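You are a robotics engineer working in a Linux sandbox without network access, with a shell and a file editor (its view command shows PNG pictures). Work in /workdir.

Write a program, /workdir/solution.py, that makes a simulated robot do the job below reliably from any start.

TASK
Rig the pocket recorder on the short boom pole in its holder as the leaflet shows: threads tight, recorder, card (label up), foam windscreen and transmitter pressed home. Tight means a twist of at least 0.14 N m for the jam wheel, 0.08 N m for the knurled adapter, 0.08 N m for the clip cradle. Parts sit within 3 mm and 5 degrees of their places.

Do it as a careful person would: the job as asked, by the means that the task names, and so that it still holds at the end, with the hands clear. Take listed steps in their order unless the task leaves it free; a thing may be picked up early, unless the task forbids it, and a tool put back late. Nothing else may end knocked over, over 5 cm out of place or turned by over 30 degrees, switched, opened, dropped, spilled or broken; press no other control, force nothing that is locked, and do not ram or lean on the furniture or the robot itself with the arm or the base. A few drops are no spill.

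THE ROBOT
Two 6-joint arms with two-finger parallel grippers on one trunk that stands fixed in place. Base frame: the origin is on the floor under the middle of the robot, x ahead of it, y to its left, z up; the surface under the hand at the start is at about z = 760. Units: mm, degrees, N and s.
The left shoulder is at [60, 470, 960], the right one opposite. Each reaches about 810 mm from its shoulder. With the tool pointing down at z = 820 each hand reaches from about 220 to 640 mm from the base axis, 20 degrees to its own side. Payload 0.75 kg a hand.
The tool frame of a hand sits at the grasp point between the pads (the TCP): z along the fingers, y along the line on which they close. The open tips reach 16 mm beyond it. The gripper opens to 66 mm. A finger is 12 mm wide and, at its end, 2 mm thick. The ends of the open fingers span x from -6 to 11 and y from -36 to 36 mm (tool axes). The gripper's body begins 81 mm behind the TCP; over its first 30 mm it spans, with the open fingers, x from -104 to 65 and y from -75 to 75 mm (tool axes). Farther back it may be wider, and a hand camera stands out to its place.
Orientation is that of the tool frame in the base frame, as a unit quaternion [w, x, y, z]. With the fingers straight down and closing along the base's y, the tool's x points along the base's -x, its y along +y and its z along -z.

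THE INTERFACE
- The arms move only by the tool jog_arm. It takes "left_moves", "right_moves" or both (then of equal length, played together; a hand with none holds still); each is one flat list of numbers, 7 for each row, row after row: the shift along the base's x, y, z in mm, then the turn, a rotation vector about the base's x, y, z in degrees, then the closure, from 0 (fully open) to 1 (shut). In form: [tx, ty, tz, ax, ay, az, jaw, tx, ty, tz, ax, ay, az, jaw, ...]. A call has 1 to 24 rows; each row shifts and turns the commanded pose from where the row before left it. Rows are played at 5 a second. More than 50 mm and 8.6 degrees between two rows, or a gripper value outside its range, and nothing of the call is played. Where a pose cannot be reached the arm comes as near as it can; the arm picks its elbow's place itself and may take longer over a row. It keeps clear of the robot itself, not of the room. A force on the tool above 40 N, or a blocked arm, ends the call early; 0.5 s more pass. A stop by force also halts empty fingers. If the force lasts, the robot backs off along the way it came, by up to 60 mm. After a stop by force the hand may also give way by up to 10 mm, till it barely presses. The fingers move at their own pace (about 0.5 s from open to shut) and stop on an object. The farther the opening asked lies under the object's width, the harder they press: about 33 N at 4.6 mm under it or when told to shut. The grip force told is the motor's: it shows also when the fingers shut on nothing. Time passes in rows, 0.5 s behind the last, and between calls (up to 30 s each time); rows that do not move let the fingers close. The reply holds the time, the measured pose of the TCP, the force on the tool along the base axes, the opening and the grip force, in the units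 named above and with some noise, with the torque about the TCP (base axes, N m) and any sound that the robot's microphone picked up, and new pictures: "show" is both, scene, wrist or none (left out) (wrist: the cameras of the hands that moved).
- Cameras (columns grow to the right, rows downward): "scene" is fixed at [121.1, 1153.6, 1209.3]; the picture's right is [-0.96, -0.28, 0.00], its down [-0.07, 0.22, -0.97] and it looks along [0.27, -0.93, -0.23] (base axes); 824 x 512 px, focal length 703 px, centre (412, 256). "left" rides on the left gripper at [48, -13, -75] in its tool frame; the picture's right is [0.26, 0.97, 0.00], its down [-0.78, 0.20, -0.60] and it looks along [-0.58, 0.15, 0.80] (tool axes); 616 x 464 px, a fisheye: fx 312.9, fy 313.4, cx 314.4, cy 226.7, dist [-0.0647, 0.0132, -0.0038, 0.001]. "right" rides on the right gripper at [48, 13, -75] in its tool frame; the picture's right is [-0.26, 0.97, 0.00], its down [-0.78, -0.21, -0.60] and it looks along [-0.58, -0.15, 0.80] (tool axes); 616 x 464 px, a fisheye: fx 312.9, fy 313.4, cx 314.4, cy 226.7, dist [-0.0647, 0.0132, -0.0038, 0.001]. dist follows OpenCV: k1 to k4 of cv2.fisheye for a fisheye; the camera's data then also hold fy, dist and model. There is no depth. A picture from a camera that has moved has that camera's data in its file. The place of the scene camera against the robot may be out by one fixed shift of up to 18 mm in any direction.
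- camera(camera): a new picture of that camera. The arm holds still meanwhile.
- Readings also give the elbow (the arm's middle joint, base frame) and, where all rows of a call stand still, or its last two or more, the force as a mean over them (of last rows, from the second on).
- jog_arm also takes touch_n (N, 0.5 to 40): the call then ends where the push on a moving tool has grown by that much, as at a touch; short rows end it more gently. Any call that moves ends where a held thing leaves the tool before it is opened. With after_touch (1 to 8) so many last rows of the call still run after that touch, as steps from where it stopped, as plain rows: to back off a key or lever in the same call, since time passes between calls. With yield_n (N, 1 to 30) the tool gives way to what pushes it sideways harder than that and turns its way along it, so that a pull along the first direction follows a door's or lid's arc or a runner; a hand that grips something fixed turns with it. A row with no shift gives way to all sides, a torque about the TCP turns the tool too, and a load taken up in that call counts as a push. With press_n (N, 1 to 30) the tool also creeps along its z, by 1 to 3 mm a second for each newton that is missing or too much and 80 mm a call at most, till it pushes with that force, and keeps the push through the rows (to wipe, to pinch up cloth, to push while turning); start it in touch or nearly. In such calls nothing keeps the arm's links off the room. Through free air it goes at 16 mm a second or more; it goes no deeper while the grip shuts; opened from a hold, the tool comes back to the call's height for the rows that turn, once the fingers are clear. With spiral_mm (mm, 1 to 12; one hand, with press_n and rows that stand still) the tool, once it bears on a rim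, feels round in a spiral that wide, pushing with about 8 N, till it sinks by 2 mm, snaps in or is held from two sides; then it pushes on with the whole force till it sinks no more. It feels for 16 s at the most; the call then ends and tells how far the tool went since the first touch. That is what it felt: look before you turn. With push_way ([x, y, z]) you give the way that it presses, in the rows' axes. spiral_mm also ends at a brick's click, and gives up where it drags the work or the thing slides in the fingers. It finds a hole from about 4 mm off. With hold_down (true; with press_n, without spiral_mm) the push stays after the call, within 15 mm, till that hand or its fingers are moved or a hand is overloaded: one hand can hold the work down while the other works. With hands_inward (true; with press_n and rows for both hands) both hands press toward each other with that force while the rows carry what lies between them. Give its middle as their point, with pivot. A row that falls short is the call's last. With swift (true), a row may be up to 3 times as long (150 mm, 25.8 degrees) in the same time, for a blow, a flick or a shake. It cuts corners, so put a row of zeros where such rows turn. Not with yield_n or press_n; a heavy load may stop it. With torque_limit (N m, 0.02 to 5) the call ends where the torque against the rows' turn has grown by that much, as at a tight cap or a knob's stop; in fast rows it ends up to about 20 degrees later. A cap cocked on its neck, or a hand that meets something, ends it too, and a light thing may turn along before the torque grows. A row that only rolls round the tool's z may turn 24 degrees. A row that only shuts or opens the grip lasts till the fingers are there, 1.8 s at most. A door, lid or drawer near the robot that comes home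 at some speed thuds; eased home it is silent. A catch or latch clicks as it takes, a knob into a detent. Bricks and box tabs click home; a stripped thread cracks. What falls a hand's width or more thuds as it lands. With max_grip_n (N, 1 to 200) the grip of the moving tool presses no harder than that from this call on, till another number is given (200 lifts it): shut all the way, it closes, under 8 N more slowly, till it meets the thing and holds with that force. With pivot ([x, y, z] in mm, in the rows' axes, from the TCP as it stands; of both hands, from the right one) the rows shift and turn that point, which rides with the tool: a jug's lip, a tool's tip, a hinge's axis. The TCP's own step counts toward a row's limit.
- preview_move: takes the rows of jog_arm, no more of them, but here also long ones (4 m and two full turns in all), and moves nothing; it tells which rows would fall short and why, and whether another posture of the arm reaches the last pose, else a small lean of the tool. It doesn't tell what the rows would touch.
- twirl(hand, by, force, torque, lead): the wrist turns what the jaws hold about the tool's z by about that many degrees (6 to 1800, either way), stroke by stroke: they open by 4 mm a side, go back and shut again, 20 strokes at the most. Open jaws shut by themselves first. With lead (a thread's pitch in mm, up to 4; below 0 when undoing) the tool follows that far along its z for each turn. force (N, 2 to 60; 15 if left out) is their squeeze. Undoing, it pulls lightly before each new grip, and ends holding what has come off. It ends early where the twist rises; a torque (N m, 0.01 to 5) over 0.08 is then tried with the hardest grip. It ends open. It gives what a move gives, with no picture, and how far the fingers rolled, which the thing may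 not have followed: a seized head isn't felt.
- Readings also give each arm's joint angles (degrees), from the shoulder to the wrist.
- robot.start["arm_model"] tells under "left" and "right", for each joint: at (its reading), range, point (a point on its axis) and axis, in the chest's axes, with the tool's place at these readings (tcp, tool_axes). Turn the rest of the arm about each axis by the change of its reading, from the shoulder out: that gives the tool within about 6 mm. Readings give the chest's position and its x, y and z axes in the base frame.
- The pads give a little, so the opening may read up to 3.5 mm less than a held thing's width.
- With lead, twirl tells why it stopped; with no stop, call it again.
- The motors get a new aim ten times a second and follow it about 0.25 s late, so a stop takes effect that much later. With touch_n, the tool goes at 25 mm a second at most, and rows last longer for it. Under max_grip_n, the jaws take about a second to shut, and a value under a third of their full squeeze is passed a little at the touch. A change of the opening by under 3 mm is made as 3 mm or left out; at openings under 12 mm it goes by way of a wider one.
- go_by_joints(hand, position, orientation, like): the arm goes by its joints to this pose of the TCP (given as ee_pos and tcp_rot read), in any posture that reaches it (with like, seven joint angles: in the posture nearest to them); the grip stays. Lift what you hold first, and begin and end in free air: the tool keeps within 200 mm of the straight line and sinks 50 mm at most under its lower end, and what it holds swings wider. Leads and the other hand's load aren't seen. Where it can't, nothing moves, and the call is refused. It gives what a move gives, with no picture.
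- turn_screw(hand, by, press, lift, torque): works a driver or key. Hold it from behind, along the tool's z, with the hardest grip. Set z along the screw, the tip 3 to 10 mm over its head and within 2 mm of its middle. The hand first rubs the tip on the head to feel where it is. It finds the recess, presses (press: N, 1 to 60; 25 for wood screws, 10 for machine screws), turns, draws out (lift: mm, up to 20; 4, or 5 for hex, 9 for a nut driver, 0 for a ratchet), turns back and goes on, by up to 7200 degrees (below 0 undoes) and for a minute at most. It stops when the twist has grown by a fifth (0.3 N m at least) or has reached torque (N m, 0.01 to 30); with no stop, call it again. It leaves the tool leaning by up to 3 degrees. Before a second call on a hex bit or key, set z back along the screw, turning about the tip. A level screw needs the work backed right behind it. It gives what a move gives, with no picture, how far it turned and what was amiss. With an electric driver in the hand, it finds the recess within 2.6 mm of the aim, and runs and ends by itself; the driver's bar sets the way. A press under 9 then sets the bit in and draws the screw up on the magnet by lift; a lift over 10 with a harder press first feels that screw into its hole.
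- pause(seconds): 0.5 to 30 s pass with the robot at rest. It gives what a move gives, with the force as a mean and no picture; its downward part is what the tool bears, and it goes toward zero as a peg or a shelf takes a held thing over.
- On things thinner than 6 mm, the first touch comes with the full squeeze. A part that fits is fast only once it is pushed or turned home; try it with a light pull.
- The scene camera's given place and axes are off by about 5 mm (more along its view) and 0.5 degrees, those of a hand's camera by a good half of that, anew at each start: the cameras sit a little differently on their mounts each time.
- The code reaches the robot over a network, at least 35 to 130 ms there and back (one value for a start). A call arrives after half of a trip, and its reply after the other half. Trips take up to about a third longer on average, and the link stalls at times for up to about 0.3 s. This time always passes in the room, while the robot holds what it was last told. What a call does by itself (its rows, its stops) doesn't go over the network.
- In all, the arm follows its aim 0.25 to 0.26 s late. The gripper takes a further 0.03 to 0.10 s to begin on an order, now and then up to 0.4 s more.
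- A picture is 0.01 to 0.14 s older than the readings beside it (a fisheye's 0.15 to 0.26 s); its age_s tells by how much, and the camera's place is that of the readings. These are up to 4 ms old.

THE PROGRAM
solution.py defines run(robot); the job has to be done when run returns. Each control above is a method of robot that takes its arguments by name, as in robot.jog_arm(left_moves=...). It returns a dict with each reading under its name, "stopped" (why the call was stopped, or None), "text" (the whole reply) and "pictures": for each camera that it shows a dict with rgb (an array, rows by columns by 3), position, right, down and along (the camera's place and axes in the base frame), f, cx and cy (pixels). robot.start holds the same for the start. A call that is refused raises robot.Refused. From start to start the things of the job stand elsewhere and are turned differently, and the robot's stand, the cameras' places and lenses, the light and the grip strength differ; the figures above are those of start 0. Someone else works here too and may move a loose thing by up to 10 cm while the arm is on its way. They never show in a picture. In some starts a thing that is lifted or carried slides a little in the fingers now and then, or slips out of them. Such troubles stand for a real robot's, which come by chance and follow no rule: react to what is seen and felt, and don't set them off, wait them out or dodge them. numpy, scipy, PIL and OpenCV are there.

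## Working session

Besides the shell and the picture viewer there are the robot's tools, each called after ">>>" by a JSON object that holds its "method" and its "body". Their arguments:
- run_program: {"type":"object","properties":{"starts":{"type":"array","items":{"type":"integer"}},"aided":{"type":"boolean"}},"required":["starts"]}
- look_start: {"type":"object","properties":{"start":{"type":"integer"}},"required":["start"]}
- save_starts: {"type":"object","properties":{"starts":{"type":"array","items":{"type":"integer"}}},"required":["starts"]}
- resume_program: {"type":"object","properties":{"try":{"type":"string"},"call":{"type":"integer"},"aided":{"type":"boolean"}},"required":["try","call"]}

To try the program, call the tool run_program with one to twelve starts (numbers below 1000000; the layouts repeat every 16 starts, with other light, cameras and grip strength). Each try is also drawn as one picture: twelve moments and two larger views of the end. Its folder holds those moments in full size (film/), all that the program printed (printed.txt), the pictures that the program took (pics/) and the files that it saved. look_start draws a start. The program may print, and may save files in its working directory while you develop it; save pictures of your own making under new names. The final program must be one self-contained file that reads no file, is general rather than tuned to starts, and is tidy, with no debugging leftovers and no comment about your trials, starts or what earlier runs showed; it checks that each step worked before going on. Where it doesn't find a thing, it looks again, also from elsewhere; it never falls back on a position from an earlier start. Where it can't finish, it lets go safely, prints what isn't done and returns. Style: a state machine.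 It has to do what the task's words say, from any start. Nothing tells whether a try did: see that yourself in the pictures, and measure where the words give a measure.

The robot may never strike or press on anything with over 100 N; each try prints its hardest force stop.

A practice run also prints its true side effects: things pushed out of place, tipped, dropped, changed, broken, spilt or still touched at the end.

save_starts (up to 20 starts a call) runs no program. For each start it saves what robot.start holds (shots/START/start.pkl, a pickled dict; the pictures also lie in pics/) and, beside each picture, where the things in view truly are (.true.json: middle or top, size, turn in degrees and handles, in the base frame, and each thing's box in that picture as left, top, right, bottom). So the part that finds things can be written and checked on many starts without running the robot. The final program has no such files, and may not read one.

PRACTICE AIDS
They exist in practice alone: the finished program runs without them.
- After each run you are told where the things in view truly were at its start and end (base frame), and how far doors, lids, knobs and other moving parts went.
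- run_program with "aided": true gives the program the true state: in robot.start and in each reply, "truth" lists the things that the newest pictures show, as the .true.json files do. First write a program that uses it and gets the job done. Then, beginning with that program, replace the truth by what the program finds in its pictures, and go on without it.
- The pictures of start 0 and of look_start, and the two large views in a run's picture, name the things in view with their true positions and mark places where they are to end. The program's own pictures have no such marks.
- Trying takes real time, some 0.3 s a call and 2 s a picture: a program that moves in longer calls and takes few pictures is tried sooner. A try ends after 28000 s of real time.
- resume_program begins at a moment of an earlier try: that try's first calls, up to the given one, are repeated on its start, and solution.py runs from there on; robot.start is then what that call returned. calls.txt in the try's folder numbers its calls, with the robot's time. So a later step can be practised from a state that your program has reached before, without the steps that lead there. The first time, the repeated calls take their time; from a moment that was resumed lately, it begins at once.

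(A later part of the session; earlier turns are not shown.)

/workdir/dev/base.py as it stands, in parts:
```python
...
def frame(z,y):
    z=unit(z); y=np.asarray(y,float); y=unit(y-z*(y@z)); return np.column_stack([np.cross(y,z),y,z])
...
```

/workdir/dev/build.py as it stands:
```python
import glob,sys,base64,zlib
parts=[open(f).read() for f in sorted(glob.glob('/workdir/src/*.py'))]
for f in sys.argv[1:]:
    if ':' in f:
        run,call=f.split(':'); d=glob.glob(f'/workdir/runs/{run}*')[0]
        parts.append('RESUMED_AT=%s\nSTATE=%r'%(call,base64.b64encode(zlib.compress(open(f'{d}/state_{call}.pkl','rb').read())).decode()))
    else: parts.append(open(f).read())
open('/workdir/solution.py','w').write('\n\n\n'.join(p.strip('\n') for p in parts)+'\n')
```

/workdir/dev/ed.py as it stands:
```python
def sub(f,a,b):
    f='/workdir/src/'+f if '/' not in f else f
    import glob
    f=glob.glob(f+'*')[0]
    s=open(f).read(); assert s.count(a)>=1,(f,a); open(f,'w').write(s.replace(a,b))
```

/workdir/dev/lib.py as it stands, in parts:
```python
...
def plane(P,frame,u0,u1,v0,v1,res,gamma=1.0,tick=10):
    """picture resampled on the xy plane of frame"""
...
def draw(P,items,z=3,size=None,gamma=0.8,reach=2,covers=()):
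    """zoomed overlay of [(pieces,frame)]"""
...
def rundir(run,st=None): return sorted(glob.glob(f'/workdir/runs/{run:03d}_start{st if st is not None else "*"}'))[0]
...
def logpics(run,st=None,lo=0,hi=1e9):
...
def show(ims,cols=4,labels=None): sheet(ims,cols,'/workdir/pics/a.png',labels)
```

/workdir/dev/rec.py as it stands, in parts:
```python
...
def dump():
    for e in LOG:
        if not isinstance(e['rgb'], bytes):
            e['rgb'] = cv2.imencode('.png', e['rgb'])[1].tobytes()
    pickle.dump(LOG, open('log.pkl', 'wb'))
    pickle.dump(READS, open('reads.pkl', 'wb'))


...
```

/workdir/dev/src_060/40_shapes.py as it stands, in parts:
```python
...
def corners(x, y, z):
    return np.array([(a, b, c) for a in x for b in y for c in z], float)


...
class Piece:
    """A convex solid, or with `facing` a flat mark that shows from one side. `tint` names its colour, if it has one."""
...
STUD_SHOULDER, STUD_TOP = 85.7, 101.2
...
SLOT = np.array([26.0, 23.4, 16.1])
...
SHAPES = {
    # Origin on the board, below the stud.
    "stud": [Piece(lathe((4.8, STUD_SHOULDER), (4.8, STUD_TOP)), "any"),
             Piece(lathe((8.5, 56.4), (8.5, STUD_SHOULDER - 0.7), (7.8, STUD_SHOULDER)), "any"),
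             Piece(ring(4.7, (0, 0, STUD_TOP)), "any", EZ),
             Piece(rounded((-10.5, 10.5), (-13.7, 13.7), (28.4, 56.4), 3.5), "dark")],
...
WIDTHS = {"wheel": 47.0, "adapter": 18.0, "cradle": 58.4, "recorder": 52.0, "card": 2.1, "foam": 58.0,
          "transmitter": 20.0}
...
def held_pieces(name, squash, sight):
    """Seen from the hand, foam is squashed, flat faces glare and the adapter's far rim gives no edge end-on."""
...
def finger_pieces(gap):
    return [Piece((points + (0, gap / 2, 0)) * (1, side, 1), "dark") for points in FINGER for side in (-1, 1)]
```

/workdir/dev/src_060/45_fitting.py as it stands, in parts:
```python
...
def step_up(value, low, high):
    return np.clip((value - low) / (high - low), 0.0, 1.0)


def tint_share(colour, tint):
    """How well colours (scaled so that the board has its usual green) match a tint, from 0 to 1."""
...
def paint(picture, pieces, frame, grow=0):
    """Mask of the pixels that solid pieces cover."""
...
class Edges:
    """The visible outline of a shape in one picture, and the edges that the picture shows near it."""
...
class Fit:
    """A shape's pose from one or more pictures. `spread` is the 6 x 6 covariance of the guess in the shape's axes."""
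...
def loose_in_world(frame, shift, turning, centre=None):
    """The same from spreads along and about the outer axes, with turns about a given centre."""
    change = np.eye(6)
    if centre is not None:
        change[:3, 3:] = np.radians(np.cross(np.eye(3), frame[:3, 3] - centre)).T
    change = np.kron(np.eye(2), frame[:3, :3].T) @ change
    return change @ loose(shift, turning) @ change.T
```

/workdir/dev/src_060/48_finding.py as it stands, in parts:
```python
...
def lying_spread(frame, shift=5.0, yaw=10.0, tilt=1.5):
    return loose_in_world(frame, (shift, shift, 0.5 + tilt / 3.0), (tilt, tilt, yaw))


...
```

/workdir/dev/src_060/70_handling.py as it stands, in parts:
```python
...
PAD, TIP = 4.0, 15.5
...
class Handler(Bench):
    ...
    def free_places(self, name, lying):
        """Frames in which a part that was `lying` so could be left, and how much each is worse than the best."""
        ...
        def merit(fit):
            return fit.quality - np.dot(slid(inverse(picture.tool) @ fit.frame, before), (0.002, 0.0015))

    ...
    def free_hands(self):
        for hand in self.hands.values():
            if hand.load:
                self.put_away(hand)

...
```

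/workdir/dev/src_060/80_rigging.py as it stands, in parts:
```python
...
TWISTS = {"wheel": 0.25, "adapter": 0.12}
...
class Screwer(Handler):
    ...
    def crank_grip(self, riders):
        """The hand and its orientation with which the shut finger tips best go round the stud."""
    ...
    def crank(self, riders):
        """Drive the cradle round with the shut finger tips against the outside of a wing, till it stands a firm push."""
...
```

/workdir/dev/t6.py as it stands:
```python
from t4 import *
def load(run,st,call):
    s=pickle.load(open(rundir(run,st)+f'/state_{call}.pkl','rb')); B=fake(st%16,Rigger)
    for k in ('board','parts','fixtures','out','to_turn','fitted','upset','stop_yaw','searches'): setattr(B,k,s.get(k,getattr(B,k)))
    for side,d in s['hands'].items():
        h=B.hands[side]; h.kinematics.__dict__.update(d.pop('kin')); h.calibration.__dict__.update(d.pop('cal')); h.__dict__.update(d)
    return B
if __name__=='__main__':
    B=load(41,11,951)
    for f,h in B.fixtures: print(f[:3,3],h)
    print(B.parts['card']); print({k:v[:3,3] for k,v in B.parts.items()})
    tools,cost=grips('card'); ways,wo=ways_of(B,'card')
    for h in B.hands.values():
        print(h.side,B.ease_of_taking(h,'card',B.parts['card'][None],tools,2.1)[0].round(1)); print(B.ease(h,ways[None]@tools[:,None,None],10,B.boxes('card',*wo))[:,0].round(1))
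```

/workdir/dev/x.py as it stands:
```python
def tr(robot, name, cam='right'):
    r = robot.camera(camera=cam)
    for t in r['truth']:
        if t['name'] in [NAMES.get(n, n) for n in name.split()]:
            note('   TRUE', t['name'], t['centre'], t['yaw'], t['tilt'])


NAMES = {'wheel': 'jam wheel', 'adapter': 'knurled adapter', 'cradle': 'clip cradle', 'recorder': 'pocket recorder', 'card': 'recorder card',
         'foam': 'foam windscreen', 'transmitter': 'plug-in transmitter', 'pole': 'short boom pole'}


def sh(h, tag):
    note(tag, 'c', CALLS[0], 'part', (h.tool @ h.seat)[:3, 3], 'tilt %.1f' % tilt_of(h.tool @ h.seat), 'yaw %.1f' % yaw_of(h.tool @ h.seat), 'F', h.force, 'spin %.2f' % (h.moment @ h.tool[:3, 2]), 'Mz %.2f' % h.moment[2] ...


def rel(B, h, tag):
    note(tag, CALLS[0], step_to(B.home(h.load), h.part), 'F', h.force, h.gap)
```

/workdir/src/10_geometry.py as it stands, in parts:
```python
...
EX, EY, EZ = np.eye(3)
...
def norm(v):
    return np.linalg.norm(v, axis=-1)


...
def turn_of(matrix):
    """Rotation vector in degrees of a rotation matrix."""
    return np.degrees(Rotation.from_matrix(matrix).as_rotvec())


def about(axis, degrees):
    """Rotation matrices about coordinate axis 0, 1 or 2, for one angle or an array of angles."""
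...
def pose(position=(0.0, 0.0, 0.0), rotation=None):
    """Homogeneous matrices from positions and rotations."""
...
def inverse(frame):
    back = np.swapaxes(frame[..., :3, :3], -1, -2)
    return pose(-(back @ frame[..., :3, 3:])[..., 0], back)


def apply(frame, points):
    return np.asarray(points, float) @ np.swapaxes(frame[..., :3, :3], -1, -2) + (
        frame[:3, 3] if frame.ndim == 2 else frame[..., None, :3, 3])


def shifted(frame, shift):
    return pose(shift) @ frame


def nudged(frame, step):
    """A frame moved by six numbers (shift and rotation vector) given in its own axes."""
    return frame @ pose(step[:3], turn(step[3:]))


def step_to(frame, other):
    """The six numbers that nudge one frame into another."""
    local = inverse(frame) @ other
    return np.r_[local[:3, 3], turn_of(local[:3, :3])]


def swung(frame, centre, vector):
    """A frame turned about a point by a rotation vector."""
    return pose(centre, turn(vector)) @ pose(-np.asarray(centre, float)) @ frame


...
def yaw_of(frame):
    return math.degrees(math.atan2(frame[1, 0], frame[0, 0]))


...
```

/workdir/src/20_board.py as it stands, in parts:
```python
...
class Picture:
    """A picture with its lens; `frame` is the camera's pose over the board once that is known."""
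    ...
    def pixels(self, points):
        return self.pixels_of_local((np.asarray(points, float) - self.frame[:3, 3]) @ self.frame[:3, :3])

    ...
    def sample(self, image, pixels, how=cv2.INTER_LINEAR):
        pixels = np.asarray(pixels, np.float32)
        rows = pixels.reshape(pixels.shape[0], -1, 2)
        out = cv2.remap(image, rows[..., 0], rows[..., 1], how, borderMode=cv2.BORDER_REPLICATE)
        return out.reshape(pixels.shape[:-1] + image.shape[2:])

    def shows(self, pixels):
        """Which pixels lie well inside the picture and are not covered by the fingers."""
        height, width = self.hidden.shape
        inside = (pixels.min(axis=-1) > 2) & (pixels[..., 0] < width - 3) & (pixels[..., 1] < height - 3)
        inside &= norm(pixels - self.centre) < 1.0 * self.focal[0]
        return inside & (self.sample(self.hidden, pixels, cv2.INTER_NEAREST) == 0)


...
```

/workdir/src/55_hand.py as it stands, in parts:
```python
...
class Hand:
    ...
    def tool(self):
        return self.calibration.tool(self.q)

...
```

```bash
cd /workdir/dev; cat > t48.py <<'E'
from lib import *
D=pickle.load(open('cards.pkl','rb'))
def P_(e):
    P=Picture(dict(rgb=cv2.imdecode(np.frombuffer(e['rgb'],np.uint8),1),**e['lens'])); P.frame,P.tool=e['frame'],e['tool']; P.soft=P.soft*e['gain']
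    P.fingers=P.hidden=paint(P,finger_pieces(e['gap']),P.tool,3); return P
pieces=held_pieces('card',0,EZ); pad=np.array([PAD,0,10.])
def fit_from(P,seat,shift,angle,reaches): return Fit([P],pieces,P.tool@seat,loose_in_world(seat,(shift,0.5,shift),(angle/3.5,angle,angle/3.5),pad),reaches)
def slid(seat,since):
    c=seat@inverse(since); return norm(apply(c,pad)-pad),norm(turn_of(c[:3,:3]))
def spill(P,frame,Y):
    M=paint(P,pieces,frame,0)>0; M2=paint(P,pieces,frame,2)>0; near=paint(P,pieces,frame,14)>0
    n,lab=cv2.connectedComponents((Y&near&(P.hidden==0)).astype(np.uint8)); ids=np.unique(lab[M]); C=np.isin(lab,ids[ids>0])
    return (C&~M2).sum()/(C.sum()+1)
def rim(P,frame,Ys):
    eye=apply(inverse(frame),P.frame[:3,3]); s=np.sign(eye[0])
    pts=np.array([(s*11.5,0,z) for z in np.linspace(4,18,8)]+[(x,0,0.5) for x in np.linspace(-11,7,8)])
    px=P.pixels(apply(frame,pts)); ok=P.shows(px); return P.sample(Ys,px)[ok].mean() if ok.any() else 0
if __name__=='__main__':
    rng=np.random.default_rng(0); out=[]
    holds=[]; 
    for e in D:
        if e['n']==1: holds.append([])
        holds[-1].append(e)
    for H in holds:
        A=np.array([step_to(H[0]['seat'],e['after']) for e in H]+[np.zeros(6)]); ref=nudged(H[0]['seat'],np.median(A,axis=0))
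        if '060_start125' in H[0]['run']: ref=H[1]['after']
        for e in H:
            P=P_(e); Ys=tint_share(P.soft,'brass').astype(np.float32); Y=Ys>0.8
            for mode in (0,1):
                before=shifted(swung(ref,pad,rng.normal()*EY),rng.normal(0,.4,3)*(1,.3,1))
                if mode:
                    a=rng.uniform(0,360); before=shifted(swung(ref,pad,rng.uniform(-10,10)*EY),rng.uniform(2,6)*about(1,a)[:,0])
                fits=[fit_from(P,before,1.0,2.2,(5,3,2,2))]+[fit_from(P,shifted(before,s),3.,6.,(14,9,6,4,3,2,2)) for s in 4.0*np.array([0*EX,EX,-EX,EZ,-EZ])]
                rows=[]
                for f in fits:
                    seat=inverse(P.tool)@f.frame
                    rows.append(np.r_[f.quality,f.seen,slid(seat,before),spill(P,f.frame,Y),rim(P,f.frame,Ys),step_to(ref,seat),(seat@inverse(before))[1,3]])
                out.append((e['run'],e['call'],e['n'],mode,np.array(rows)))
    pickle.dump(out,open('t48.pkl','wb'))
E
time python t48.py; cat > t49.py <<'E'
import pickle,numpy as np
np.set_printoptions(precision=2,suppress=True,linewidth=200)
O=pickle.load(open('t48.pkl','rb'))
def run(name,merit,margin):
    res={0:[],1:[]}
    for r,c,n,mode,R in O:
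        m=merit(R); k=1+m[1:].argmax(); k=k if m[k]>m[0]+margin and R[k,1]>0.5*R[0,1] else 0
        e=R[k,6:12]; res[mode].append((abs(e[0]),abs(e[2]),abs(e[4])))
    print(name,margin,*['| mode %d x>2: %d z>2.5: %d a>5: %d  mean %s'%(m,(np.array(v)[:,0]>2).sum(),(np.array(v)[:,1]>2.5).sum(),(np.array(v)[:,2]>5).sum(),np.mean(v,0)) for m,v in res.items()])
base=lambda R:R[:,0]-0.002*R[:,2]-0.0015*R[:,3]
if __name__=='__main__':
  for mg in (0.07,0.12,0.2): run('base',base,mg)
  for a,b in ((1,0),(2,0),(0,1),(1,1),(2,1),(1,.5),(2,.5)):
    for mg in (0.07,0.12): run('sp%g rim%g'%(a,b),lambda R:base(R)-a*R[:,4]+b*R[:,5],mg)
  print(len(O)//2)
E
python t49.py
```

```text
base 0.07 | mode 0 x>2: 2 z>2.5: 3 a>5: 1  mean [0.26 0.36 0.41] | mode 1 x>2: 23 z>2.5: 79 a>5: 14  mean [0.75 1.74 1.15]
base 0.12 | mode 0 x>2: 2 z>2.5: 1 a>5: 1  mean [0.25 0.33 0.4 ] | mode 1 x>2: 22 z>2.5: 82 a>5: 18  mean [0.77 1.78 1.3 ]
base 0.2 | mode 0 x>2: 2 z>2.5: 0 a>5: 1  mean [0.25 0.32 0.41] | mode 1 x>2: 34 z>2.5: 100 a>5: 39  mean [0.87 1.92 1.78]
sp1 rim0 0.07 | mode 0 x>2: 3 z>2.5: 3 a>5: 1  mean [0.28 0.37 0.41] | mode 1 x>2: 20 z>2.5: 76 a>5: 13  mean [0.72 1.71 1.11]
sp1 rim0 0.12 | mode 0 x>2: 3 z>2.5: 1 a>5: 1  mean [0.27 0.34 0.4 ] | mode 1 x>2: 20 z>2.5: 78 a>5: 17  mean [0.74 1.75 1.24]
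sp2 rim0 0.07 | mode 0 x>2: 3 z>2.5: 3 a>5: 1  mean [0.28 0.37 0.42] | mode 1 x>2: 19 z>2.5: 75 a>5: 13  mean [0.71 1.71 1.11]
sp2 rim0 0.12 | mode 0 x>2: 3 z>2.5: 1 a>5: 1  mean [0.27 0.34 0.4 ] | mode 1 x>2: 19 z>2.5: 78 a>5: 17  mean [0.73 1.75 1.24]
sp0 rim1 0.07 | mode 0 x>2: 9 z>2.5: 8 a>5: 1  mean [0.33 0.43 0.48] | mode 1 x>2: 31 z>2.5: 84 a>5: 21  mean [0.8  1.87 1.29]
sp0 rim1 0.12 | mode 0 x>2: 6 z>2.5: 5 a>5: 1  mean [0.29 0.39 0.45] | mode 1 x>2: 30 z>2.5: 87 a>5: 24  mean [0.83 1.92 1.4 ]
sp1 rim1 0.07 | mode 0 x>2: 5 z>2.5: 8 a>5: 1  mean [0.3  0.42 0.47] | mode 1 x>2: 22 z>2.5: 81 a>5: 15  mean [0.73 1.8  1.2 ]
sp1 rim1 0.12 | mode 0 x>2: 3 z>2.5: 4 a>5: 1  mean [0.26 0.37 0.43] | mode 1 x>2: 21 z>2.5: 86 a>5: 18  mean [0.76 1.85 1.33]
sp2 rim1 0.07 | mode 0 x>2: 4 z>2.5: 9 a>5: 1  mean [0.28 0.44 0.47] | mode 1 x>2: 18 z>2.5: 76 a>5: 11  mean [0.68 1.74 1.15]
sp2 rim1 0.12 | mode 0 x>2: 3 z>2.5: 4 a>5: 1  mean [0.26 0.37 0.43] | mode 1 x>2: 18 z>2.5: 81 a>5: 15  mean [0.72 1.8  1.28]
sp1 rim0.5 0.07 | mode 0 x>2: 3 z>2.5: 7 a>5: 1  mean [0.27 0.4  0.45] | mode 1 x>2: 19 z>2.5: 74 a>5: 11  mean [0.69 1.72 1.14]
sp1 rim0.5 0.12 | mode 0 x>2: 2 z>2.5: 3 a>5: 1  mean [0.25 0.35 0.41] | mode 1 x>2: 19 z>2.5: 79 a>5: 15  mean [0.72 1.79 1.29]
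sp2 rim0.5 0.07 | mode 0 x>2: 3 z>2.5: 7 a>5: 1  mean [0.27 0.4  0.44] | mode 1 x>2: 19 z>2.5: 73 a>5: 12  mean [0.69 1.71 1.14]
sp2 rim0.5 0.12 | mode 0 x>2: 2 z>2.5: 3 a>5: 1  mean [0.25 0.35 0.41] | mode 1 x>2: 19 z>2.5: 78 a>5: 16  mean [0.73 1.78 1.28]
353
real	0m49.750s
user	0m49.111s
sys	0m1.431s
```

```bash
cd /workdir/dev; cat > t50.py <<'E'
from t48 import *
ims=[];lab=[]
sel=[e for e in D if e['n'] in (1,3)][::7][:24]
for e in sel:
    P=P_(e); P.hidden=P.hidden*0
    ims.append(draw(P,[(pieces,P.tool@e['after'])],size=230,gamma=0.6,covers=[(finger_pieces(e['gap']),P.tool)])); lab.append(e['run'][4:]+' %d'%e['n'])
show(ims,6,lab)
E
python t50.py
```

```text
(no output)
```

View /workdir/pics/a.png

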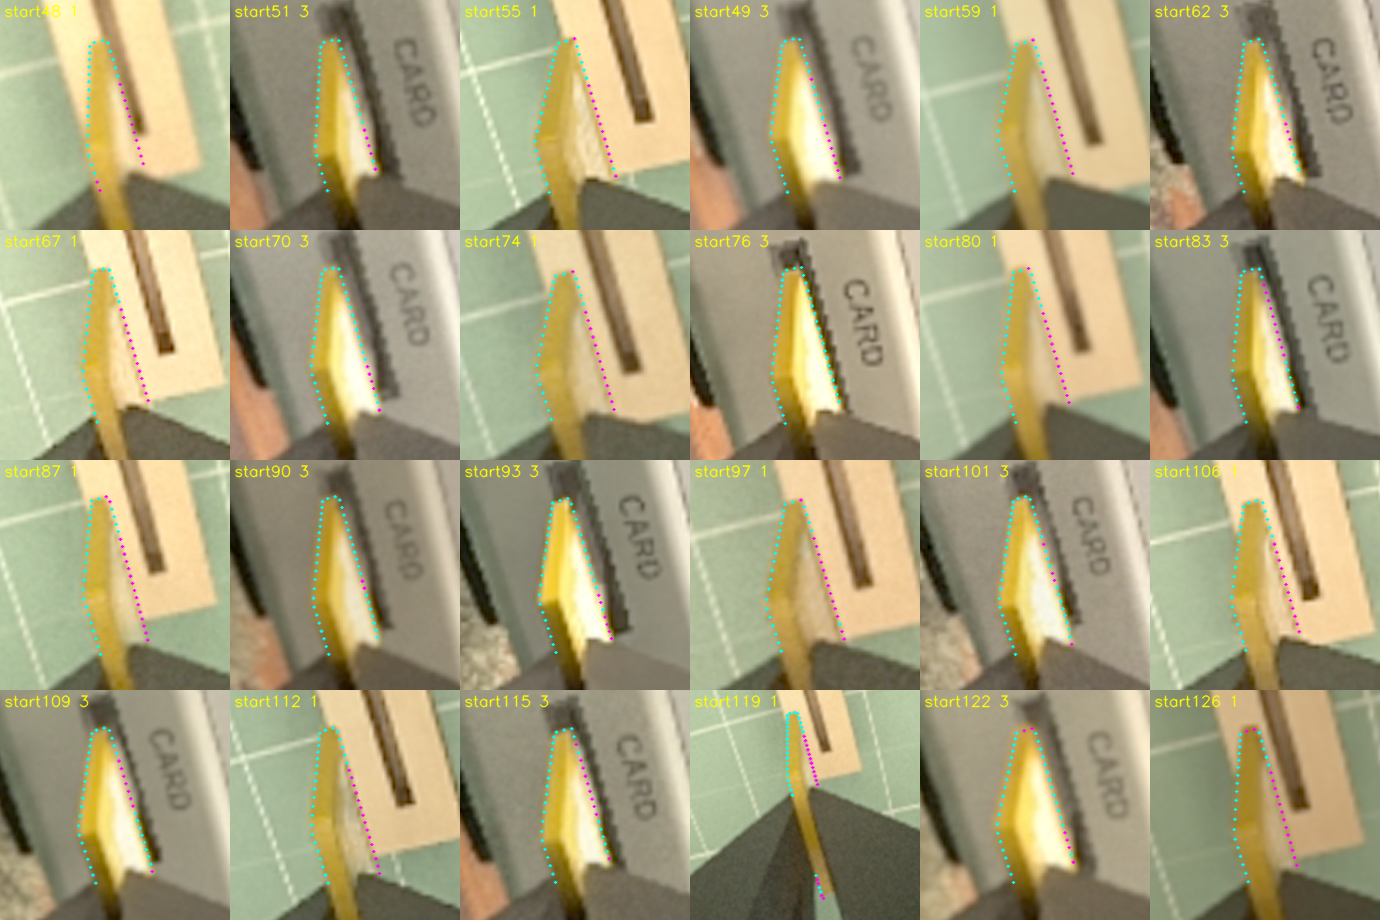

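```bash
cd /workdir/dev; grep -n "FRONTS" -A22 ../src/48_finding.py | sed -n 1,60p; cat > t51.py <<'E'
from lib import *
ims=[]
for run,st in ((60,125),(60,126),(60,128),(60,130)):
    L=logpics(run,st)
    i=[i for i,P in enumerate(L) if P.e['load']=='card'][0]
    T=[t for t in L[i-1].e['truth'] if t['name']=='recorder card'][0]
    F=L[i].e['seat']; 
    # frame of the card as taken
    P=L[i-1]; G=L[i].tool@L[i].e['seat']; G[2,3]=-0.5
    Ps=L[i-4:i]
    fit=Fit(Ps,SHAPES['card'],G,lying_spread(G,3,6),(14,10,7,5,3,2,2)); print(fit.quality)
    for P in Ps:
        e=apply(inverse(fit.frame),P.frame[:3,3])
        if abs(e[1])>0.4*norm(e): ims.append(plane(P,fit.frame@pose((0,np.sign(e[1])*1.05,0),np.column_stack([EX,EZ,-EY])),-18,18,-4,38,0.12,tick=4))
show(ims[:8],4)
E
python t51.py
```

```text
17:FRONTS = {"card": ((0.0, 1.05, 21.0), EY), "foam": ((0.0, 0.0, 0.0), -EZ), "transmitter": ((0.0, 8.1, 37.0), EY)}
18-
19-
20-def shows_front(name, picture, frame):
21-    """Whether white print, or the sharp near rim of the foam's mouth, shows on the expected side."""
22-    def colours(points):
23:        return picture.sample(picture.soft, picture.pixels(apply(frame, FRONTS[name][0] + points))) + 4.0
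24-
25-    if name == "foam":
26-        way = max((EX, -EX, EY, -EY), key=lambda way: way @ apply(inverse(frame), picture.frame[:3, 3]))
27-        rim = MOUTH * (way + np.linspace(-0.65, 0.65, 9)[:, None] * np.cross(way, EZ))
28-        levels = np.log(colours(rim + np.arange(-4.0, 5.0)[:, None, None] * way).sum(axis=-1))
29-        note('front', np.median((levels[2:] - levels[:-2]).max(axis=0)))
30-        return np.median((levels[2:] - levels[:-2]).max(axis=0)) > 0.45
31-    red, green, blue = colours(corners(np.arange(-7, 8), (0,), np.arange(-7, 7))).T
32-    white = blue > 0.55 * green if name == "card" else red / blue > np.median(red / blue) + 0.15
33-    note('front', white.mean())
34-    return white.mean() > (0.1 if name == "card" else 0.06)
35-
36-
37-def plug_contrast(picture, frame):
38-    """How much the place of the transmitter's plug differs from what lies to both sides of it."""
39-    side = unit(np.cross(apply(inverse(frame), picture.frame[:3, 3]), EZ))
40-    lines = corners((0,), (0,), np.arange(3, 11)) + np.array([-4.0, -0.7, 0.0, 0.7, 4.0])[:, None, None] * side
41-    level = np.sqrt(picture.sample(picture.soft, picture.pixels(apply(frame, lines))))
42-    return np.median(np.minimum(norm(level[1:4] - level[0]), norm(level[1:4] - level[4])).max(axis=0))
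43-
44-
45-def flipped(name, frame, axis):
0.37234240885602066
0.5607774684606178
0.5661771932340585
0.4711469546343627
```

View /workdir/pics/a.png

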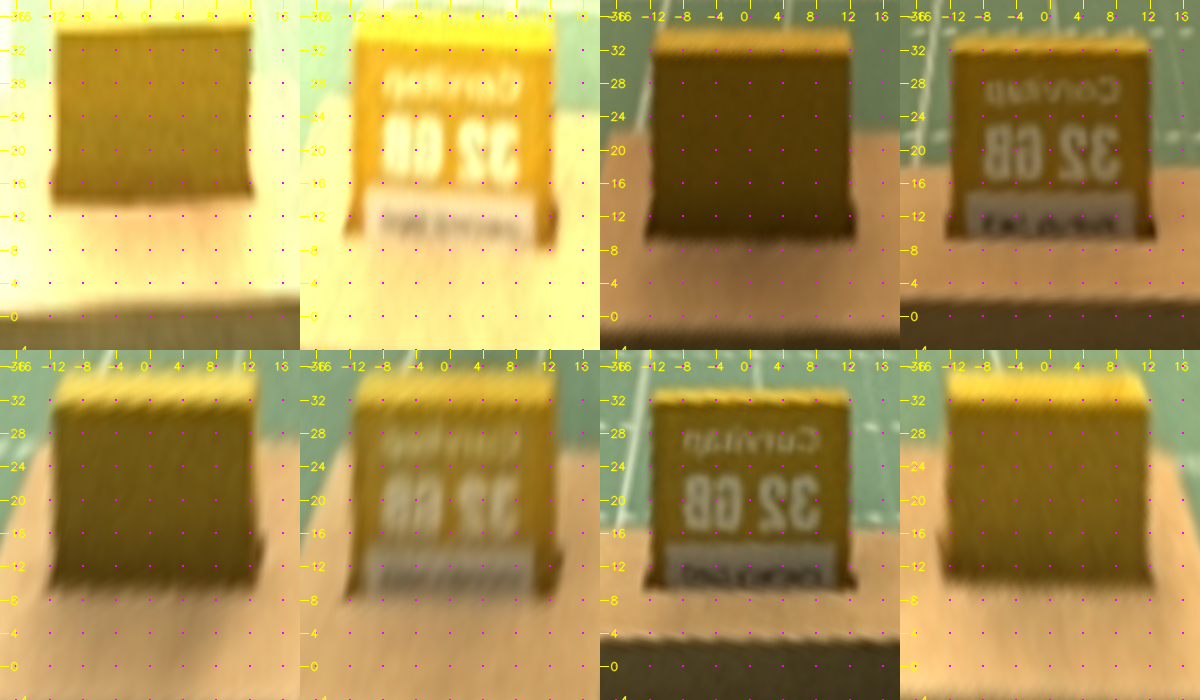

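```bash
cd /workdir/dev; cat > t52.py <<'E'
import t48, lib
from t48 import *
_ts=lib.tint_share
def ts(colour,tint):
    red, green, blue = np.moveaxis(np.log(colour + 4.0), -1, 0)
    if tint=='print': return step_up(blue-green,-0.6,-0.3)
    return _ts(colour,tint)
lib.tint_share=ts
def model(z0,body='glaring yellow',x=10):
    return [Piece(SHAPES['card'][0].points,body)]+([Piece([(a,1.1,b) for a in (-x,x) for b in (z0,30)],'print',4*EY)] if z0 else [])
holds=[]
for e in D:
    if e['n']==1: holds.append([])
    holds[-1].append(e)
def refs():
    for H in holds:
        A=np.array([step_to(H[0]['seat'],e['after']) for e in H]+[np.zeros(6)]); ref=nudged(H[0]['seat'],np.median(A,axis=0))
        if '060_start125' in H[0]['run']: ref=H[1]['after']
        for e in H: yield e,ref
if __name__=='__main__':
    R=[(P_(e),ref) for e,ref in list(refs())[::3]]
    for z0 in (0,2,3,4,5,6,8):
        t48.pieces=model(z0); F=[(fit_from(P,ref,1.0,2.2,(5,3,2,2)),P,ref) for P,ref in R]
        off=[]
        for f,P,ref in F:
            E=Edges(P,t48.pieces,f.frame,3); m=(E.owners==1)&(E.points[:,2]<z0+.1)
            if m.sum()>2: off.append((np.median(E.offset[m]),E.strength[m].mean()))
        print(z0,np.mean([f.quality for f,_,_ in F]),np.mean([step_to(ref,inverse(P.tool)@f.frame) for f,P,ref in F],axis=0),np.mean(off,axis=0) if off else '',len(off))
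E
python t52.py
```

```text
0 0.7981211257192214 [ 0.06  0.03 -0.02 -0.02 -0.02 -0.04]  0
2 0.6102622625542565 [ 0.02  0.07 -0.    0.02  0.02  0.01] [-0.05  0.4 ] 118
3 0.5983319787289365 [ 0.02  0.07 -0.01  0.02  0.02  0.01] [0.17 0.4 ] 118
4 0.5858324793262061 [ 0.02  0.06 -0.01  0.    0.03 -0.  ] [0.44 0.4 ] 118
5 0.575496152468394 [ 0.01  0.05 -0.01 -0.01  0.05 -0.02] [0.7  0.41] 118
6 0.5687246358439936 [ 0.    0.04 -0.01 -0.01  0.06 -0.03] [0.89 0.4 ] 118
8 0.5680401669310642 [-0.01  0.05 -0.01 -0.    0.08 -0.03] [1.3  0.39] 118
```

```bash
cd /workdir/dev; cat > t53.py <<'E'
from t52 import *
R=list(refs()); ims=[];lab=[]
t48.pieces=model(3)
for e,ref in [r for r in R if r[0]['n'] in (1,3)][::9][:18]+[r for r in R if '060_start125' in r[0]['run']][2:]+[r for r in R if r[0]['n']==4][:4]:
    P=P_(e); f=fit_from(P,ref,1.0,2.2,(5,3,2,2))
    ims.append(draw(P,[(t48.pieces,f.frame)],size=230,gamma=1.0)); lab.append(e['run'][4:]+' %d %.2f'%(e['n'],f.quality))
show(ims,6,lab)
E
python t53.py
```

```text
(no output)
```

View /workdir/pics/a.png

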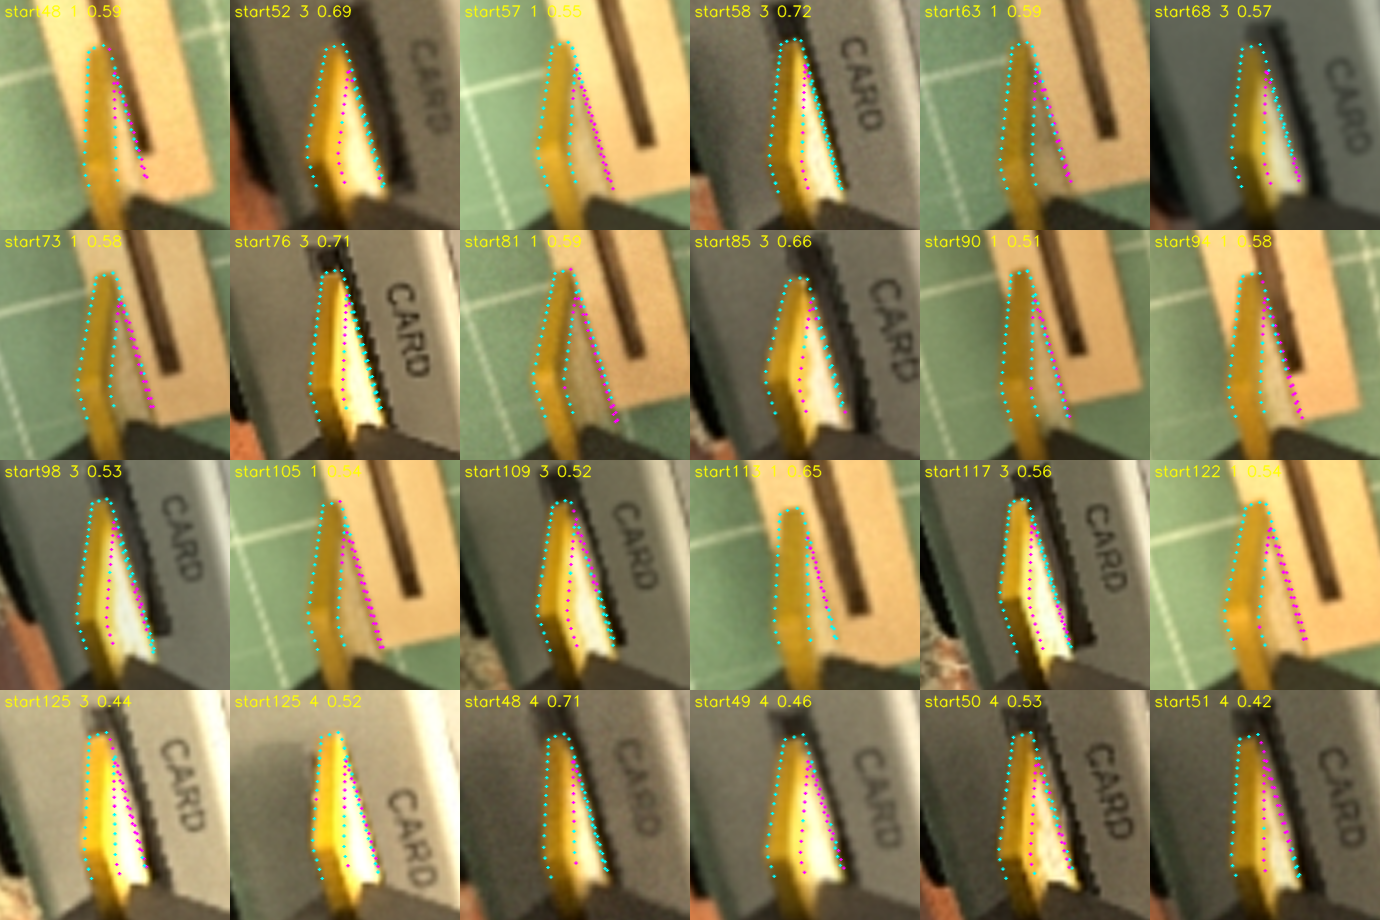

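```bash
cd /workdir/dev; cat > t54.py <<'E'
from t6 import *
R=pickle.load(open(rundir(60,125)+'/reads.pkl','rb'))
B=load(60,125,738); h=B.hands['right']
print({k:(v[:3,3],round(yaw_of(v))) for k,v in B.parts.items()})
for r in R:
    if 736<=r['call']<=753:
        hh=B.hands[r['side']]; T=hh.calibration.tool(r['q']); loc=inverse(B.parts['recorder'])@T
        print(r['side'],r['call'],'tip',apply(loc,[4,0,15.]),'z',loc[:3,2],'y',loc[:3,1],r['gap'],r['force'],'card',(loc@h.seat)[:3,3])
B=load(60,125,760)
print({k:(v[:3,3],round(yaw_of(v))) for k,v in B.parts.items()})
try: print(B.crank_grip(('cradle','recorder')))
except Trouble as t: print(t)
del B.parts['card']; print(B.crank_grip(('cradle','recorder')))
E
python t54.py; sed -n 736,756p ../runs/060_start125/calls.txt | tr '\n' ';'
```

```text
{'holder': (array([76.45,  0.5 ,  0.32]), 0), 'stud': (array([76.45,  0.5 ,  0.  ]), 0), 'transmitter': (array([ -61.74, -160.51,    8.73]), -90), 'foam': (array([  50.71, -301.23,   20.88]), 90), 'wheel': (array([76.45,  0.5 , 85.6 ]), 1), 'adapter': (array([76.45,  0.5 , 94.82]), 0), 'cradle': (array([ 76.45,   0.5 , 111.7 ]), -179), 'recorder': (array([ 74.45,  -8.42, 132.3 ]), -179)}
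right 736 tip [59.32 22.82 15.56] z [-0.99 -0.14  0.06] y [0.06 0.   1.  ] 0.9 [0.5 1.  1.7] card [37.93 25.19 15.11]
right 740 tip [23.36 28.13 57.33] z [-0.98  0.17 -0.08] y [ 0.08 -0.   -1.  ] 0.9 [-2.3 -3.4  1.6] card [ 1.9  26.51 57.33]
right 741 tip [23.25 28.01 57.43] z [-0.98  0.17 -0.08] y [ 0.08 -0.   -1.  ] 0.9 [-2.7 -2.7  1.5] card [ 1.78 26.4  57.44]
right 743 tip [23.16 28.2  39.92] z [-0.98  0.18 -0.07] y [ 0.07 -0.   -1.  ] 0.9 [0.8 0.3 2.2] card [ 1.69 26.64 40.1 ]
right 744 tip [24.74 31.14 34.5 ] z [-0.98  0.17 -0.08] y [ 0.08  0.01 -1.  ] 0.9 [ 0.3  4.1 -1.8] card [ 3.27 29.46 34.44]
right 745 tip [24.11 29.25 36.51] z [-0.98  0.16 -0.07] y [ 0.07  0.01 -1.  ] 0.9 [-0.1  0.1 -0.8] card [ 2.67 27.38 36.68]
right 746 tip [22.73 29.36 32.75] z [-0.98  0.19 -0.06] y [ 0.06 -0.   -1.  ] 0.9 [-2.3 -5.3  4.3] card [ 1.25 28.12 33.26]
right 747 tip [22.67 29.4  32.89] z [-0.98  0.19 -0.06] y [ 0.06 -0.01 -1.  ] 0.9 [-0.7 -0.2  0.8] card [ 1.19 28.17 33.42]
right 748 tip [22.4  29.28 38.69] z [-0.98  0.19 -0.04] y [ 0.04 -0.01 -1.  ] 13.1 [-2.5 -2.3  4.7] card [ 0.93 28.08 39.57]
right 749 tip [65.93 21.43 40.08] z [-0.98  0.2  -0.04] y [ 0.04 -0.02 -1.  ] 13.9 [ 1.9  3.9 -3.1] card [44.45 20.33 40.94]
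right 750 tip [ 12.28 -26.97  69.76] z [-0.34  0.6  -0.73] y [ 0.62 -0.44 -0.65] 13.9 [-6.4 -9.1 -1.1] card [  0.46 -17.33  54.57]
right 751 tip [ 12.27 -27.09  69.77] z [-0.34  0.6  -0.73] y [ 0.62 -0.44 -0.65] 13.9 [-6.5 -9.  -1.8] card [  0.45 -17.45  54.58]
right 753 tip [ 7.11 47.62 66.83] z [-0.23 -0.42 -0.88] y [ 0.39 -0.87  0.31] 13.9 [0.6 0.  3.1] card [-3.02 38.98 49.91]
{'holder': (array([76.66,  0.52,  0.32]), 0), 'stud': (array([76.66,  0.52,  0.  ]), 0), 'transmitter': (array([ -61.74, -160.51,    8.73]), -90), 'foam': (array([  50.71, -301.23,   20.88]), 90), 'wheel': (array([76.66,  0.52, 85.6 ]), 1), 'adapter': (array([76.66,  0.52, 94.82]), 0), 'cradle': (array([ 76.66,   0.52, 111.7 ]), -176), 'recorder': (array([ 77.17,  -8.08, 132.97]), -176), 'card': (array([ 73.62, -36.48, 165.67]), 90)}
no hand can turn the cradle
(<lib.Hand object at 0x7f7857b43110>, array([[-0.,  1.,  0.],
       [ 1.,  0., -0.],
       [-0.,  0., -1.]]))
736 1130.0 s jog_arm;737 1131.0 s jog_arm;738 1131.0 s camera;739 1131.2 s camera;740 1136.7 s jog_arm;741 1138.6 s jog_arm;742 1139.6 s jog_arm;743 1139.6 s camera;744 1141.3 s jog_arm;745 1142.5 s jog_arm;746 1143.7 s jog_arm;747 1145.0 s jog_arm;748 1146.0 s jog_arm;749 1147.1 s jog_arm;750 1148.9 s jog_arm;751 1152.3 s jog_arm;752 1153.2 s jog_arm;753 1153.2 s camera;754 1157.5 s jog_arm;755 1158.5 s jog_arm;756 1158.5 s camera;
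```

```bash
cd /workdir/dev; cat > t55.py <<'E'
from t49 import *
for r,c,n,mode,R in O:
    for nm,merit,mg in (('base',base,0.07),('sp',lambda R:base(R)-R[:,4],0.1)):
        m=merit(R); k=1+m[1:].argmax(); k=k if m[k]>m[0]+mg and R[k,1]>0.5*R[0,1] else 0
        if mode==0 and (abs(R[k,6])>2 or abs(R[k,8])>2.5): print(nm,r,c,n,k,R[0,[0,4]],R[k])
A=np.array([R[0] for r,c,n,mode,R in O if mode==0]); print(np.percentile(A[:,4],[50,90,97,100]))
for r,c,n,mode,R in O:
    if '060_start125' in r and n>2 and mode==0: print(R)
E
python t55.py
```

```text
base 056_start92 808 1 4 [0.52 0.  ] [ 0.64  0.45  4.06  1.01  0.    0.7   1.78 -0.68 -3.2  -0.87  0.49 -0.3   0.05]
sp 056_start92 808 1 4 [0.52 0.  ] [ 0.64  0.45  4.06  1.01  0.    0.7   1.78 -0.68 -3.2  -0.87  0.49 -0.3   0.05]
base 057_start104 720 1 5 [0.61 0.  ] [ 0.77  0.28  2.97  1.46  0.01  0.85 -0.35  0.66  3.24  0.68  0.21 -0.23  0.04]
sp 057_start104 720 1 2 [0.61 0.  ] [ 0.77  0.53  8.61  2.01  0.    0.12 -8.61  0.71  4.21  1.82  1.3   0.79 -0.63]
base 058_start117 1025 4 0 [0.8 0. ] [ 0.8   0.52  0.61  2.23  0.    0.7  -2.39  1.12 -0.06  1.48  2.83  0.36  0.  ]
sp 058_start117 1025 4 0 [0.8 0. ] [ 0.8   0.52  0.61  2.23  0.    0.7  -2.39  1.12 -0.06  1.48  2.83  0.36  0.  ]
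base 058_start119 734 2 4 [0.85 0.  ] [ 0.95  0.42  3.    1.    0.    0.72  0.96 -0.17 -2.95  0.07  0.12  0.16 -0.21]
base 060_start123 702 4 5 [0.55 0.01] [ 0.76  0.52  2.23  4.56  0.    0.65 -4.18  1.79  1.03  2.68  5.08  0.    0.01]
sp 060_start123 702 4 5 [0.55 0.01] [ 0.76  0.52  2.23  4.56  0.    0.65 -4.18  1.79  1.03  2.68  5.08  0.    0.01]
[0.   0.   0.02 0.08]
[[ 0.5   0.42  0.15  0.23  0.    0.7  -0.62  0.17  0.66  0.06  0.5  -0.04  0.09]
 [ 0.5   0.42  0.24  0.47  0.    0.7  -0.6   0.15  0.59  0.13  0.7  -0.15  0.01]
 [ 0.53  0.41  0.76  0.64  0.    0.7  -0.74  0.12  1.32 -0.1  -0.14 -0.47  0.12]
 [ 0.57  0.29  3.87  2.72  0.18  0.9   3.75 -1.66  1.84 -2.33 -1.07  0.41 -0.04]
 [ 0.51  0.42  2.95  0.48  0.    0.71  0.21 -0.01 -2.12  0.17  0.64  0.27 -0.15]
 [ 0.57  0.28  5.64  2.72  0.19  0.89  2.59 -1.28  5.77 -2.27 -1.2   0.2   0.29]]
[[ 0.54  0.41  0.54  1.61  0.    0.67 -0.38  0.03  0.48  0.15 -0.59  0.06 -0.05]
 [ 0.6   0.42  1.1   2.79  0.    0.67 -0.3   0.12  0.33  0.25 -1.77 -0.01 -0.03]
 [ 0.64  0.42  1.49  3.69  0.    0.67 -0.27  0.11  0.89  0.14 -2.67 -0.13  0.03]
 [ 0.52  0.33  3.31  2.37  0.15  0.95  2.53 -1.73  1.65 -2.33  0.8   0.35 -0.05]
 [ 0.63  0.41  2.86  2.73  0.    0.67  0.52 -0.03 -2.16  0.37 -1.64  0.47 -0.24]
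 [ 0.62  0.41  3.11  3.58  0.    0.71 -0.88  0.23  3.05  0.01 -2.54 -0.39  0.24]]
```

```bash
cd /workdir/dev; cat > t56.py <<'E'
from t49 import *
for c in (0,0.06,0.1,0.15,0.2):
    for mg in (0.05,0.07,0.1): run('dy%g'%c,lambda R:base(R)-c*np.abs(R[:,7]-R[0,7]),mg)
E
python t56.py
```

```text
dy0 0.05 | mode 0 x>2: 3 z>2.5: 8 a>5: 1  mean [0.27 0.43 0.43] | mode 1 x>2: 23 z>2.5: 79 a>5: 14  mean [0.75 1.72 1.13]
dy0 0.07 | mode 0 x>2: 2 z>2.5: 3 a>5: 1  mean [0.26 0.36 0.41] | mode 1 x>2: 23 z>2.5: 79 a>5: 14  mean [0.75 1.74 1.15]
dy0 0.1 | mode 0 x>2: 2 z>2.5: 2 a>5: 1  mean [0.25 0.34 0.4 ] | mode 1 x>2: 23 z>2.5: 81 a>5: 17  mean [0.77 1.78 1.25]
dy0.06 0.05 | mode 0 x>2: 2 z>2.5: 7 a>5: 1  mean [0.25 0.4  0.42] | mode 1 x>2: 18 z>2.5: 86 a>5: 15  mean [0.73 1.84 1.16]
dy0.06 0.07 | mode 0 x>2: 2 z>2.5: 4 a>5: 1  mean [0.25 0.36 0.41] | mode 1 x>2: 18 z>2.5: 87 a>5: 16  mean [0.73 1.84 1.18]
dy0.06 0.1 | mode 0 x>2: 2 z>2.5: 2 a>5: 1  mean [0.25 0.34 0.4 ] | mode 1 x>2: 18 z>2.5: 88 a>5: 17  mean [0.74 1.87 1.26]
dy0.1 0.05 | mode 0 x>2: 1 z>2.5: 5 a>5: 0  mean [0.23 0.37 0.4 ] | mode 1 x>2: 18 z>2.5: 97 a>5: 13  mean [0.74 1.93 1.15]
dy0.1 0.07 | mode 0 x>2: 1 z>2.5: 3 a>5: 0  mean [0.24 0.34 0.39] | mode 1 x>2: 18 z>2.5: 96 a>5: 15  mean [0.74 1.94 1.2 ]
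dy0.1 0.1 | mode 0 x>2: 1 z>2.5: 2 a>5: 0  mean [0.24 0.33 0.39] | mode 1 x>2: 18 z>2.5: 100 a>5: 17  mean [0.76 1.97 1.3 ]
dy0.15 0.05 | mode 0 x>2: 1 z>2.5: 5 a>5: 0  mean [0.23 0.36 0.4 ] | mode 1 x>2: 16 z>2.5: 104 a>5: 13  mean [0.77 1.98 1.16]
dy0.15 0.07 | mode 0 x>2: 1 z>2.5: 3 a>5: 0  mean [0.24 0.34 0.4 ] | mode 1 x>2: 16 z>2.5: 103 a>5: 16  mean [0.78 1.98 1.23]
dy0.15 0.1 | mode 0 x>2: 1 z>2.5: 2 a>5: 0  mean [0.24 0.33 0.39] | mode 1 x>2: 17 z>2.5: 106 a>5: 17  mean [0.8  2.01 1.31]
dy0.2 0.05 | mode 0 x>2: 1 z>2.5: 5 a>5: 0  mean [0.23 0.36 0.4 ] | mode 1 x>2: 16 z>2.5: 108 a>5: 15  mean [0.79 2.05 1.21]
dy0.2 0.07 | mode 0 x>2: 1 z>2.5: 3 a>5: 0  mean [0.24 0.34 0.4 ] | mode 1 x>2: 17 z>2.5: 109 a>5: 18  mean [0.8  2.06 1.27]
dy0.2 0.1 | mode 0 x>2: 1 z>2.5: 1 a>5: 0  mean [0.24 0.32 0.39] | mode 1 x>2: 18 z>2.5: 111 a>5: 18  mean [0.83 2.09 1.34]
```

```bash
cd /workdir/dev; cat > e.py <<'E'
from ed import sub
sub('70','''            return fit.quality - np.dot(slid(inverse(picture.tool) @ fit.frame, before), (0.002, 0.0015))
''','''            seat = inverse(picture.tool) @ fit.frame
            off_pads = abs(seat[1, 3] - before[1, 3]) * (name == "card")
            return fit.quality - np.dot(slid(seat, before), (0.002, 0.0015)) - 0.08 * off_pads
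''')
sub('70','''0.2 if name == "adapter" else 0.07)''','''{"adapter": 0.2, "card": 0.09}.get(name, 0.07))''')
sub('70','''        free, costs = self.free_places(name, hand.taken_from)
''','''        free, costs = self.free_places(name, hand.taken_from)
        if hand.width == WIDTHS["card"]:
            tips = apply(inverse(self.parts["recorder"]) @ free @ inverse(hand.seat), FINGER_ENDS)[..., 0].min(axis=1)
            free = shifted(free, np.clip(SLOT[0] + 2.0 - tips, 0.0, None)[:, None] * self.parts["recorder"][:3, 0])
''')
sub('85','''FINGER_ENDS = corners((-0.8, 8.8), (-1.8, 1.8), (14.8,))
''','')
sub('70','''CAMERA_PLACE = (48.0, 0.0, -75.0)
''','''CAMERA_PLACE = (48.0, 0.0, -75.0)
FINGER_ENDS = corners((-0.8, 8.8), (-1.8, 1.8), (14.8,))
''')
sub('80','''    def crank(self, riders):''','''    def crank(self):''')
sub('80','''        self.free_hands()
        hand, rotation = self.crank_grip(riders)''','''        self.free_hands()
        riders = [name for name, frame in self.parts.items() if name not in TWISTS and frame[2, 3] > STUD_SHOULDER]
        hand, rotation = self.crank_grip(riders)''')
sub('80','''self.crank(("cradle",))''','''self.crank()''')
sub('85','''self.crank(("cradle", *self.fitted))''','''self.crank()''')
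E
python e.py; grep -n "crank(" ../src/*.py; python build.py rec.py x.py 060_start125:738
```

```text
../src/80_rigging.py:253:    def crank(self):
../src/80_rigging.py:300:        self.crank()
../src/85_pressing.py:292:            self.crank()
```

>>> {"method": "resume_program", "body": {"try": "060_start125", "call": 738, "aided": true}}

```text
start 125: the program ran to its end; ended at 1583 s after 313 calls; force stops 0; side effects: none; picture: runs/061_start125/film.png
truly, at the start (base frame, mm): jam wheel middle [305.0, 82.0, 776.0], turned 114.0 degrees; knurled adapter middle [329.0, -155.0, 780.0], turned 38.0 degrees; clip cradle middle [299.0, 224.0, 791.0], turned 101.0 degrees; pocket recorder middle [384.0, -533.0, 786.0], turned -73.0 degrees; recorder card middle [288.0, -430.0, 789.0], turned -90.0 degrees; foam windscreen middle [438.0, -450.0, 792.0], turned -90.0 degrees; plug-in transmitter middle [275.0, -310.0, 779.0], turned -90.0 degrees; short boom pole middle [438.0, 8.0, 821.0], turned -180.0 degrees; work board middle [363.0, -150.0, 773.0], turned -90.0 degrees; leaflet middle [641.0, 125.0, 893.0], turned -88.0 degrees; fur windscreen middle [592.0, -241.0, 812.0], turned 12.0 degrees; card flap middle [694.0, -282.0, 836.0], turned to 0.9 degrees (shut 0.0, open 140.0); record key middle [689.0, -294.0, 821.0], slid to -0.0 (shut 0.0, open 1.0); audio recorder middle [681.0, -271.0, 801.0], turned 12.0 degrees; play key middle [688.0, -294.0, 801.0], slid to -0.0 (shut 0.0, open 1.0)
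truly, at the end (base frame, mm): jam wheel middle [441.0, -149.0, 861.0], turned -171.0 degrees; knurled adapter middle [441.0, -149.0, 878.0], turned 159.0 degrees; clip cradle middle [441.0, -147.0, 902.0], turned -180.0 degrees; pocket recorder middle [441.0, -158.0, 918.0], turned -179.0 degrees; recorder card middle [422.0, -182.0, 919.0], turned 90.0 degrees; foam windscreen middle [442.0, -238.0, 918.0], turned -179.0 degrees; plug-in transmitter middle [440.0, -90.0, 922.0], turned -179.0 degrees; rail clamp middle [570.0, -680.0, 798.0], slid to -0.0 (shut -35.0, open 135.0); clapperboard middle [615.0, 510.0, 770.0], turned -81.0 degrees
truly, parts that move: card flap turns from 0 (shut) to 140 (open) degrees: 0.9 at the start, 0.9 to 0.9 on the way, 0.9 at the end; record key slides from 0 (shut) to 1 (open) mm: -0 at the start, -0 to -0 on the way, -0 at the end; play key slides from 0 (shut) to 1 (open) mm: -0 at the start, -0 to -0 on the way, -0 at the end; rail clamp slides from -35 (shut) to 135 (open) mm: -0 at the start, -0 to -0 on the way, -0 at the end; clapper stick turns from 0 (shut) to 45 (open) degrees: 0 at the start, 0 to 0 on the way, 0 at the end; big lock collar turns from 0 (shut) to 120 (open) degrees: 0 at the start, 0 to 0 on the way, 0 at the end; cable tie strap turns from 0 (shut) to 80 (open) degrees: -0 at the start, -0 to -0 on the way, -0 at the end; small lock collar turns from 0 (shut) to 120 (open) degrees: 0 at the start, 0 to 0 on the way, 0 at the end
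stuck None
```

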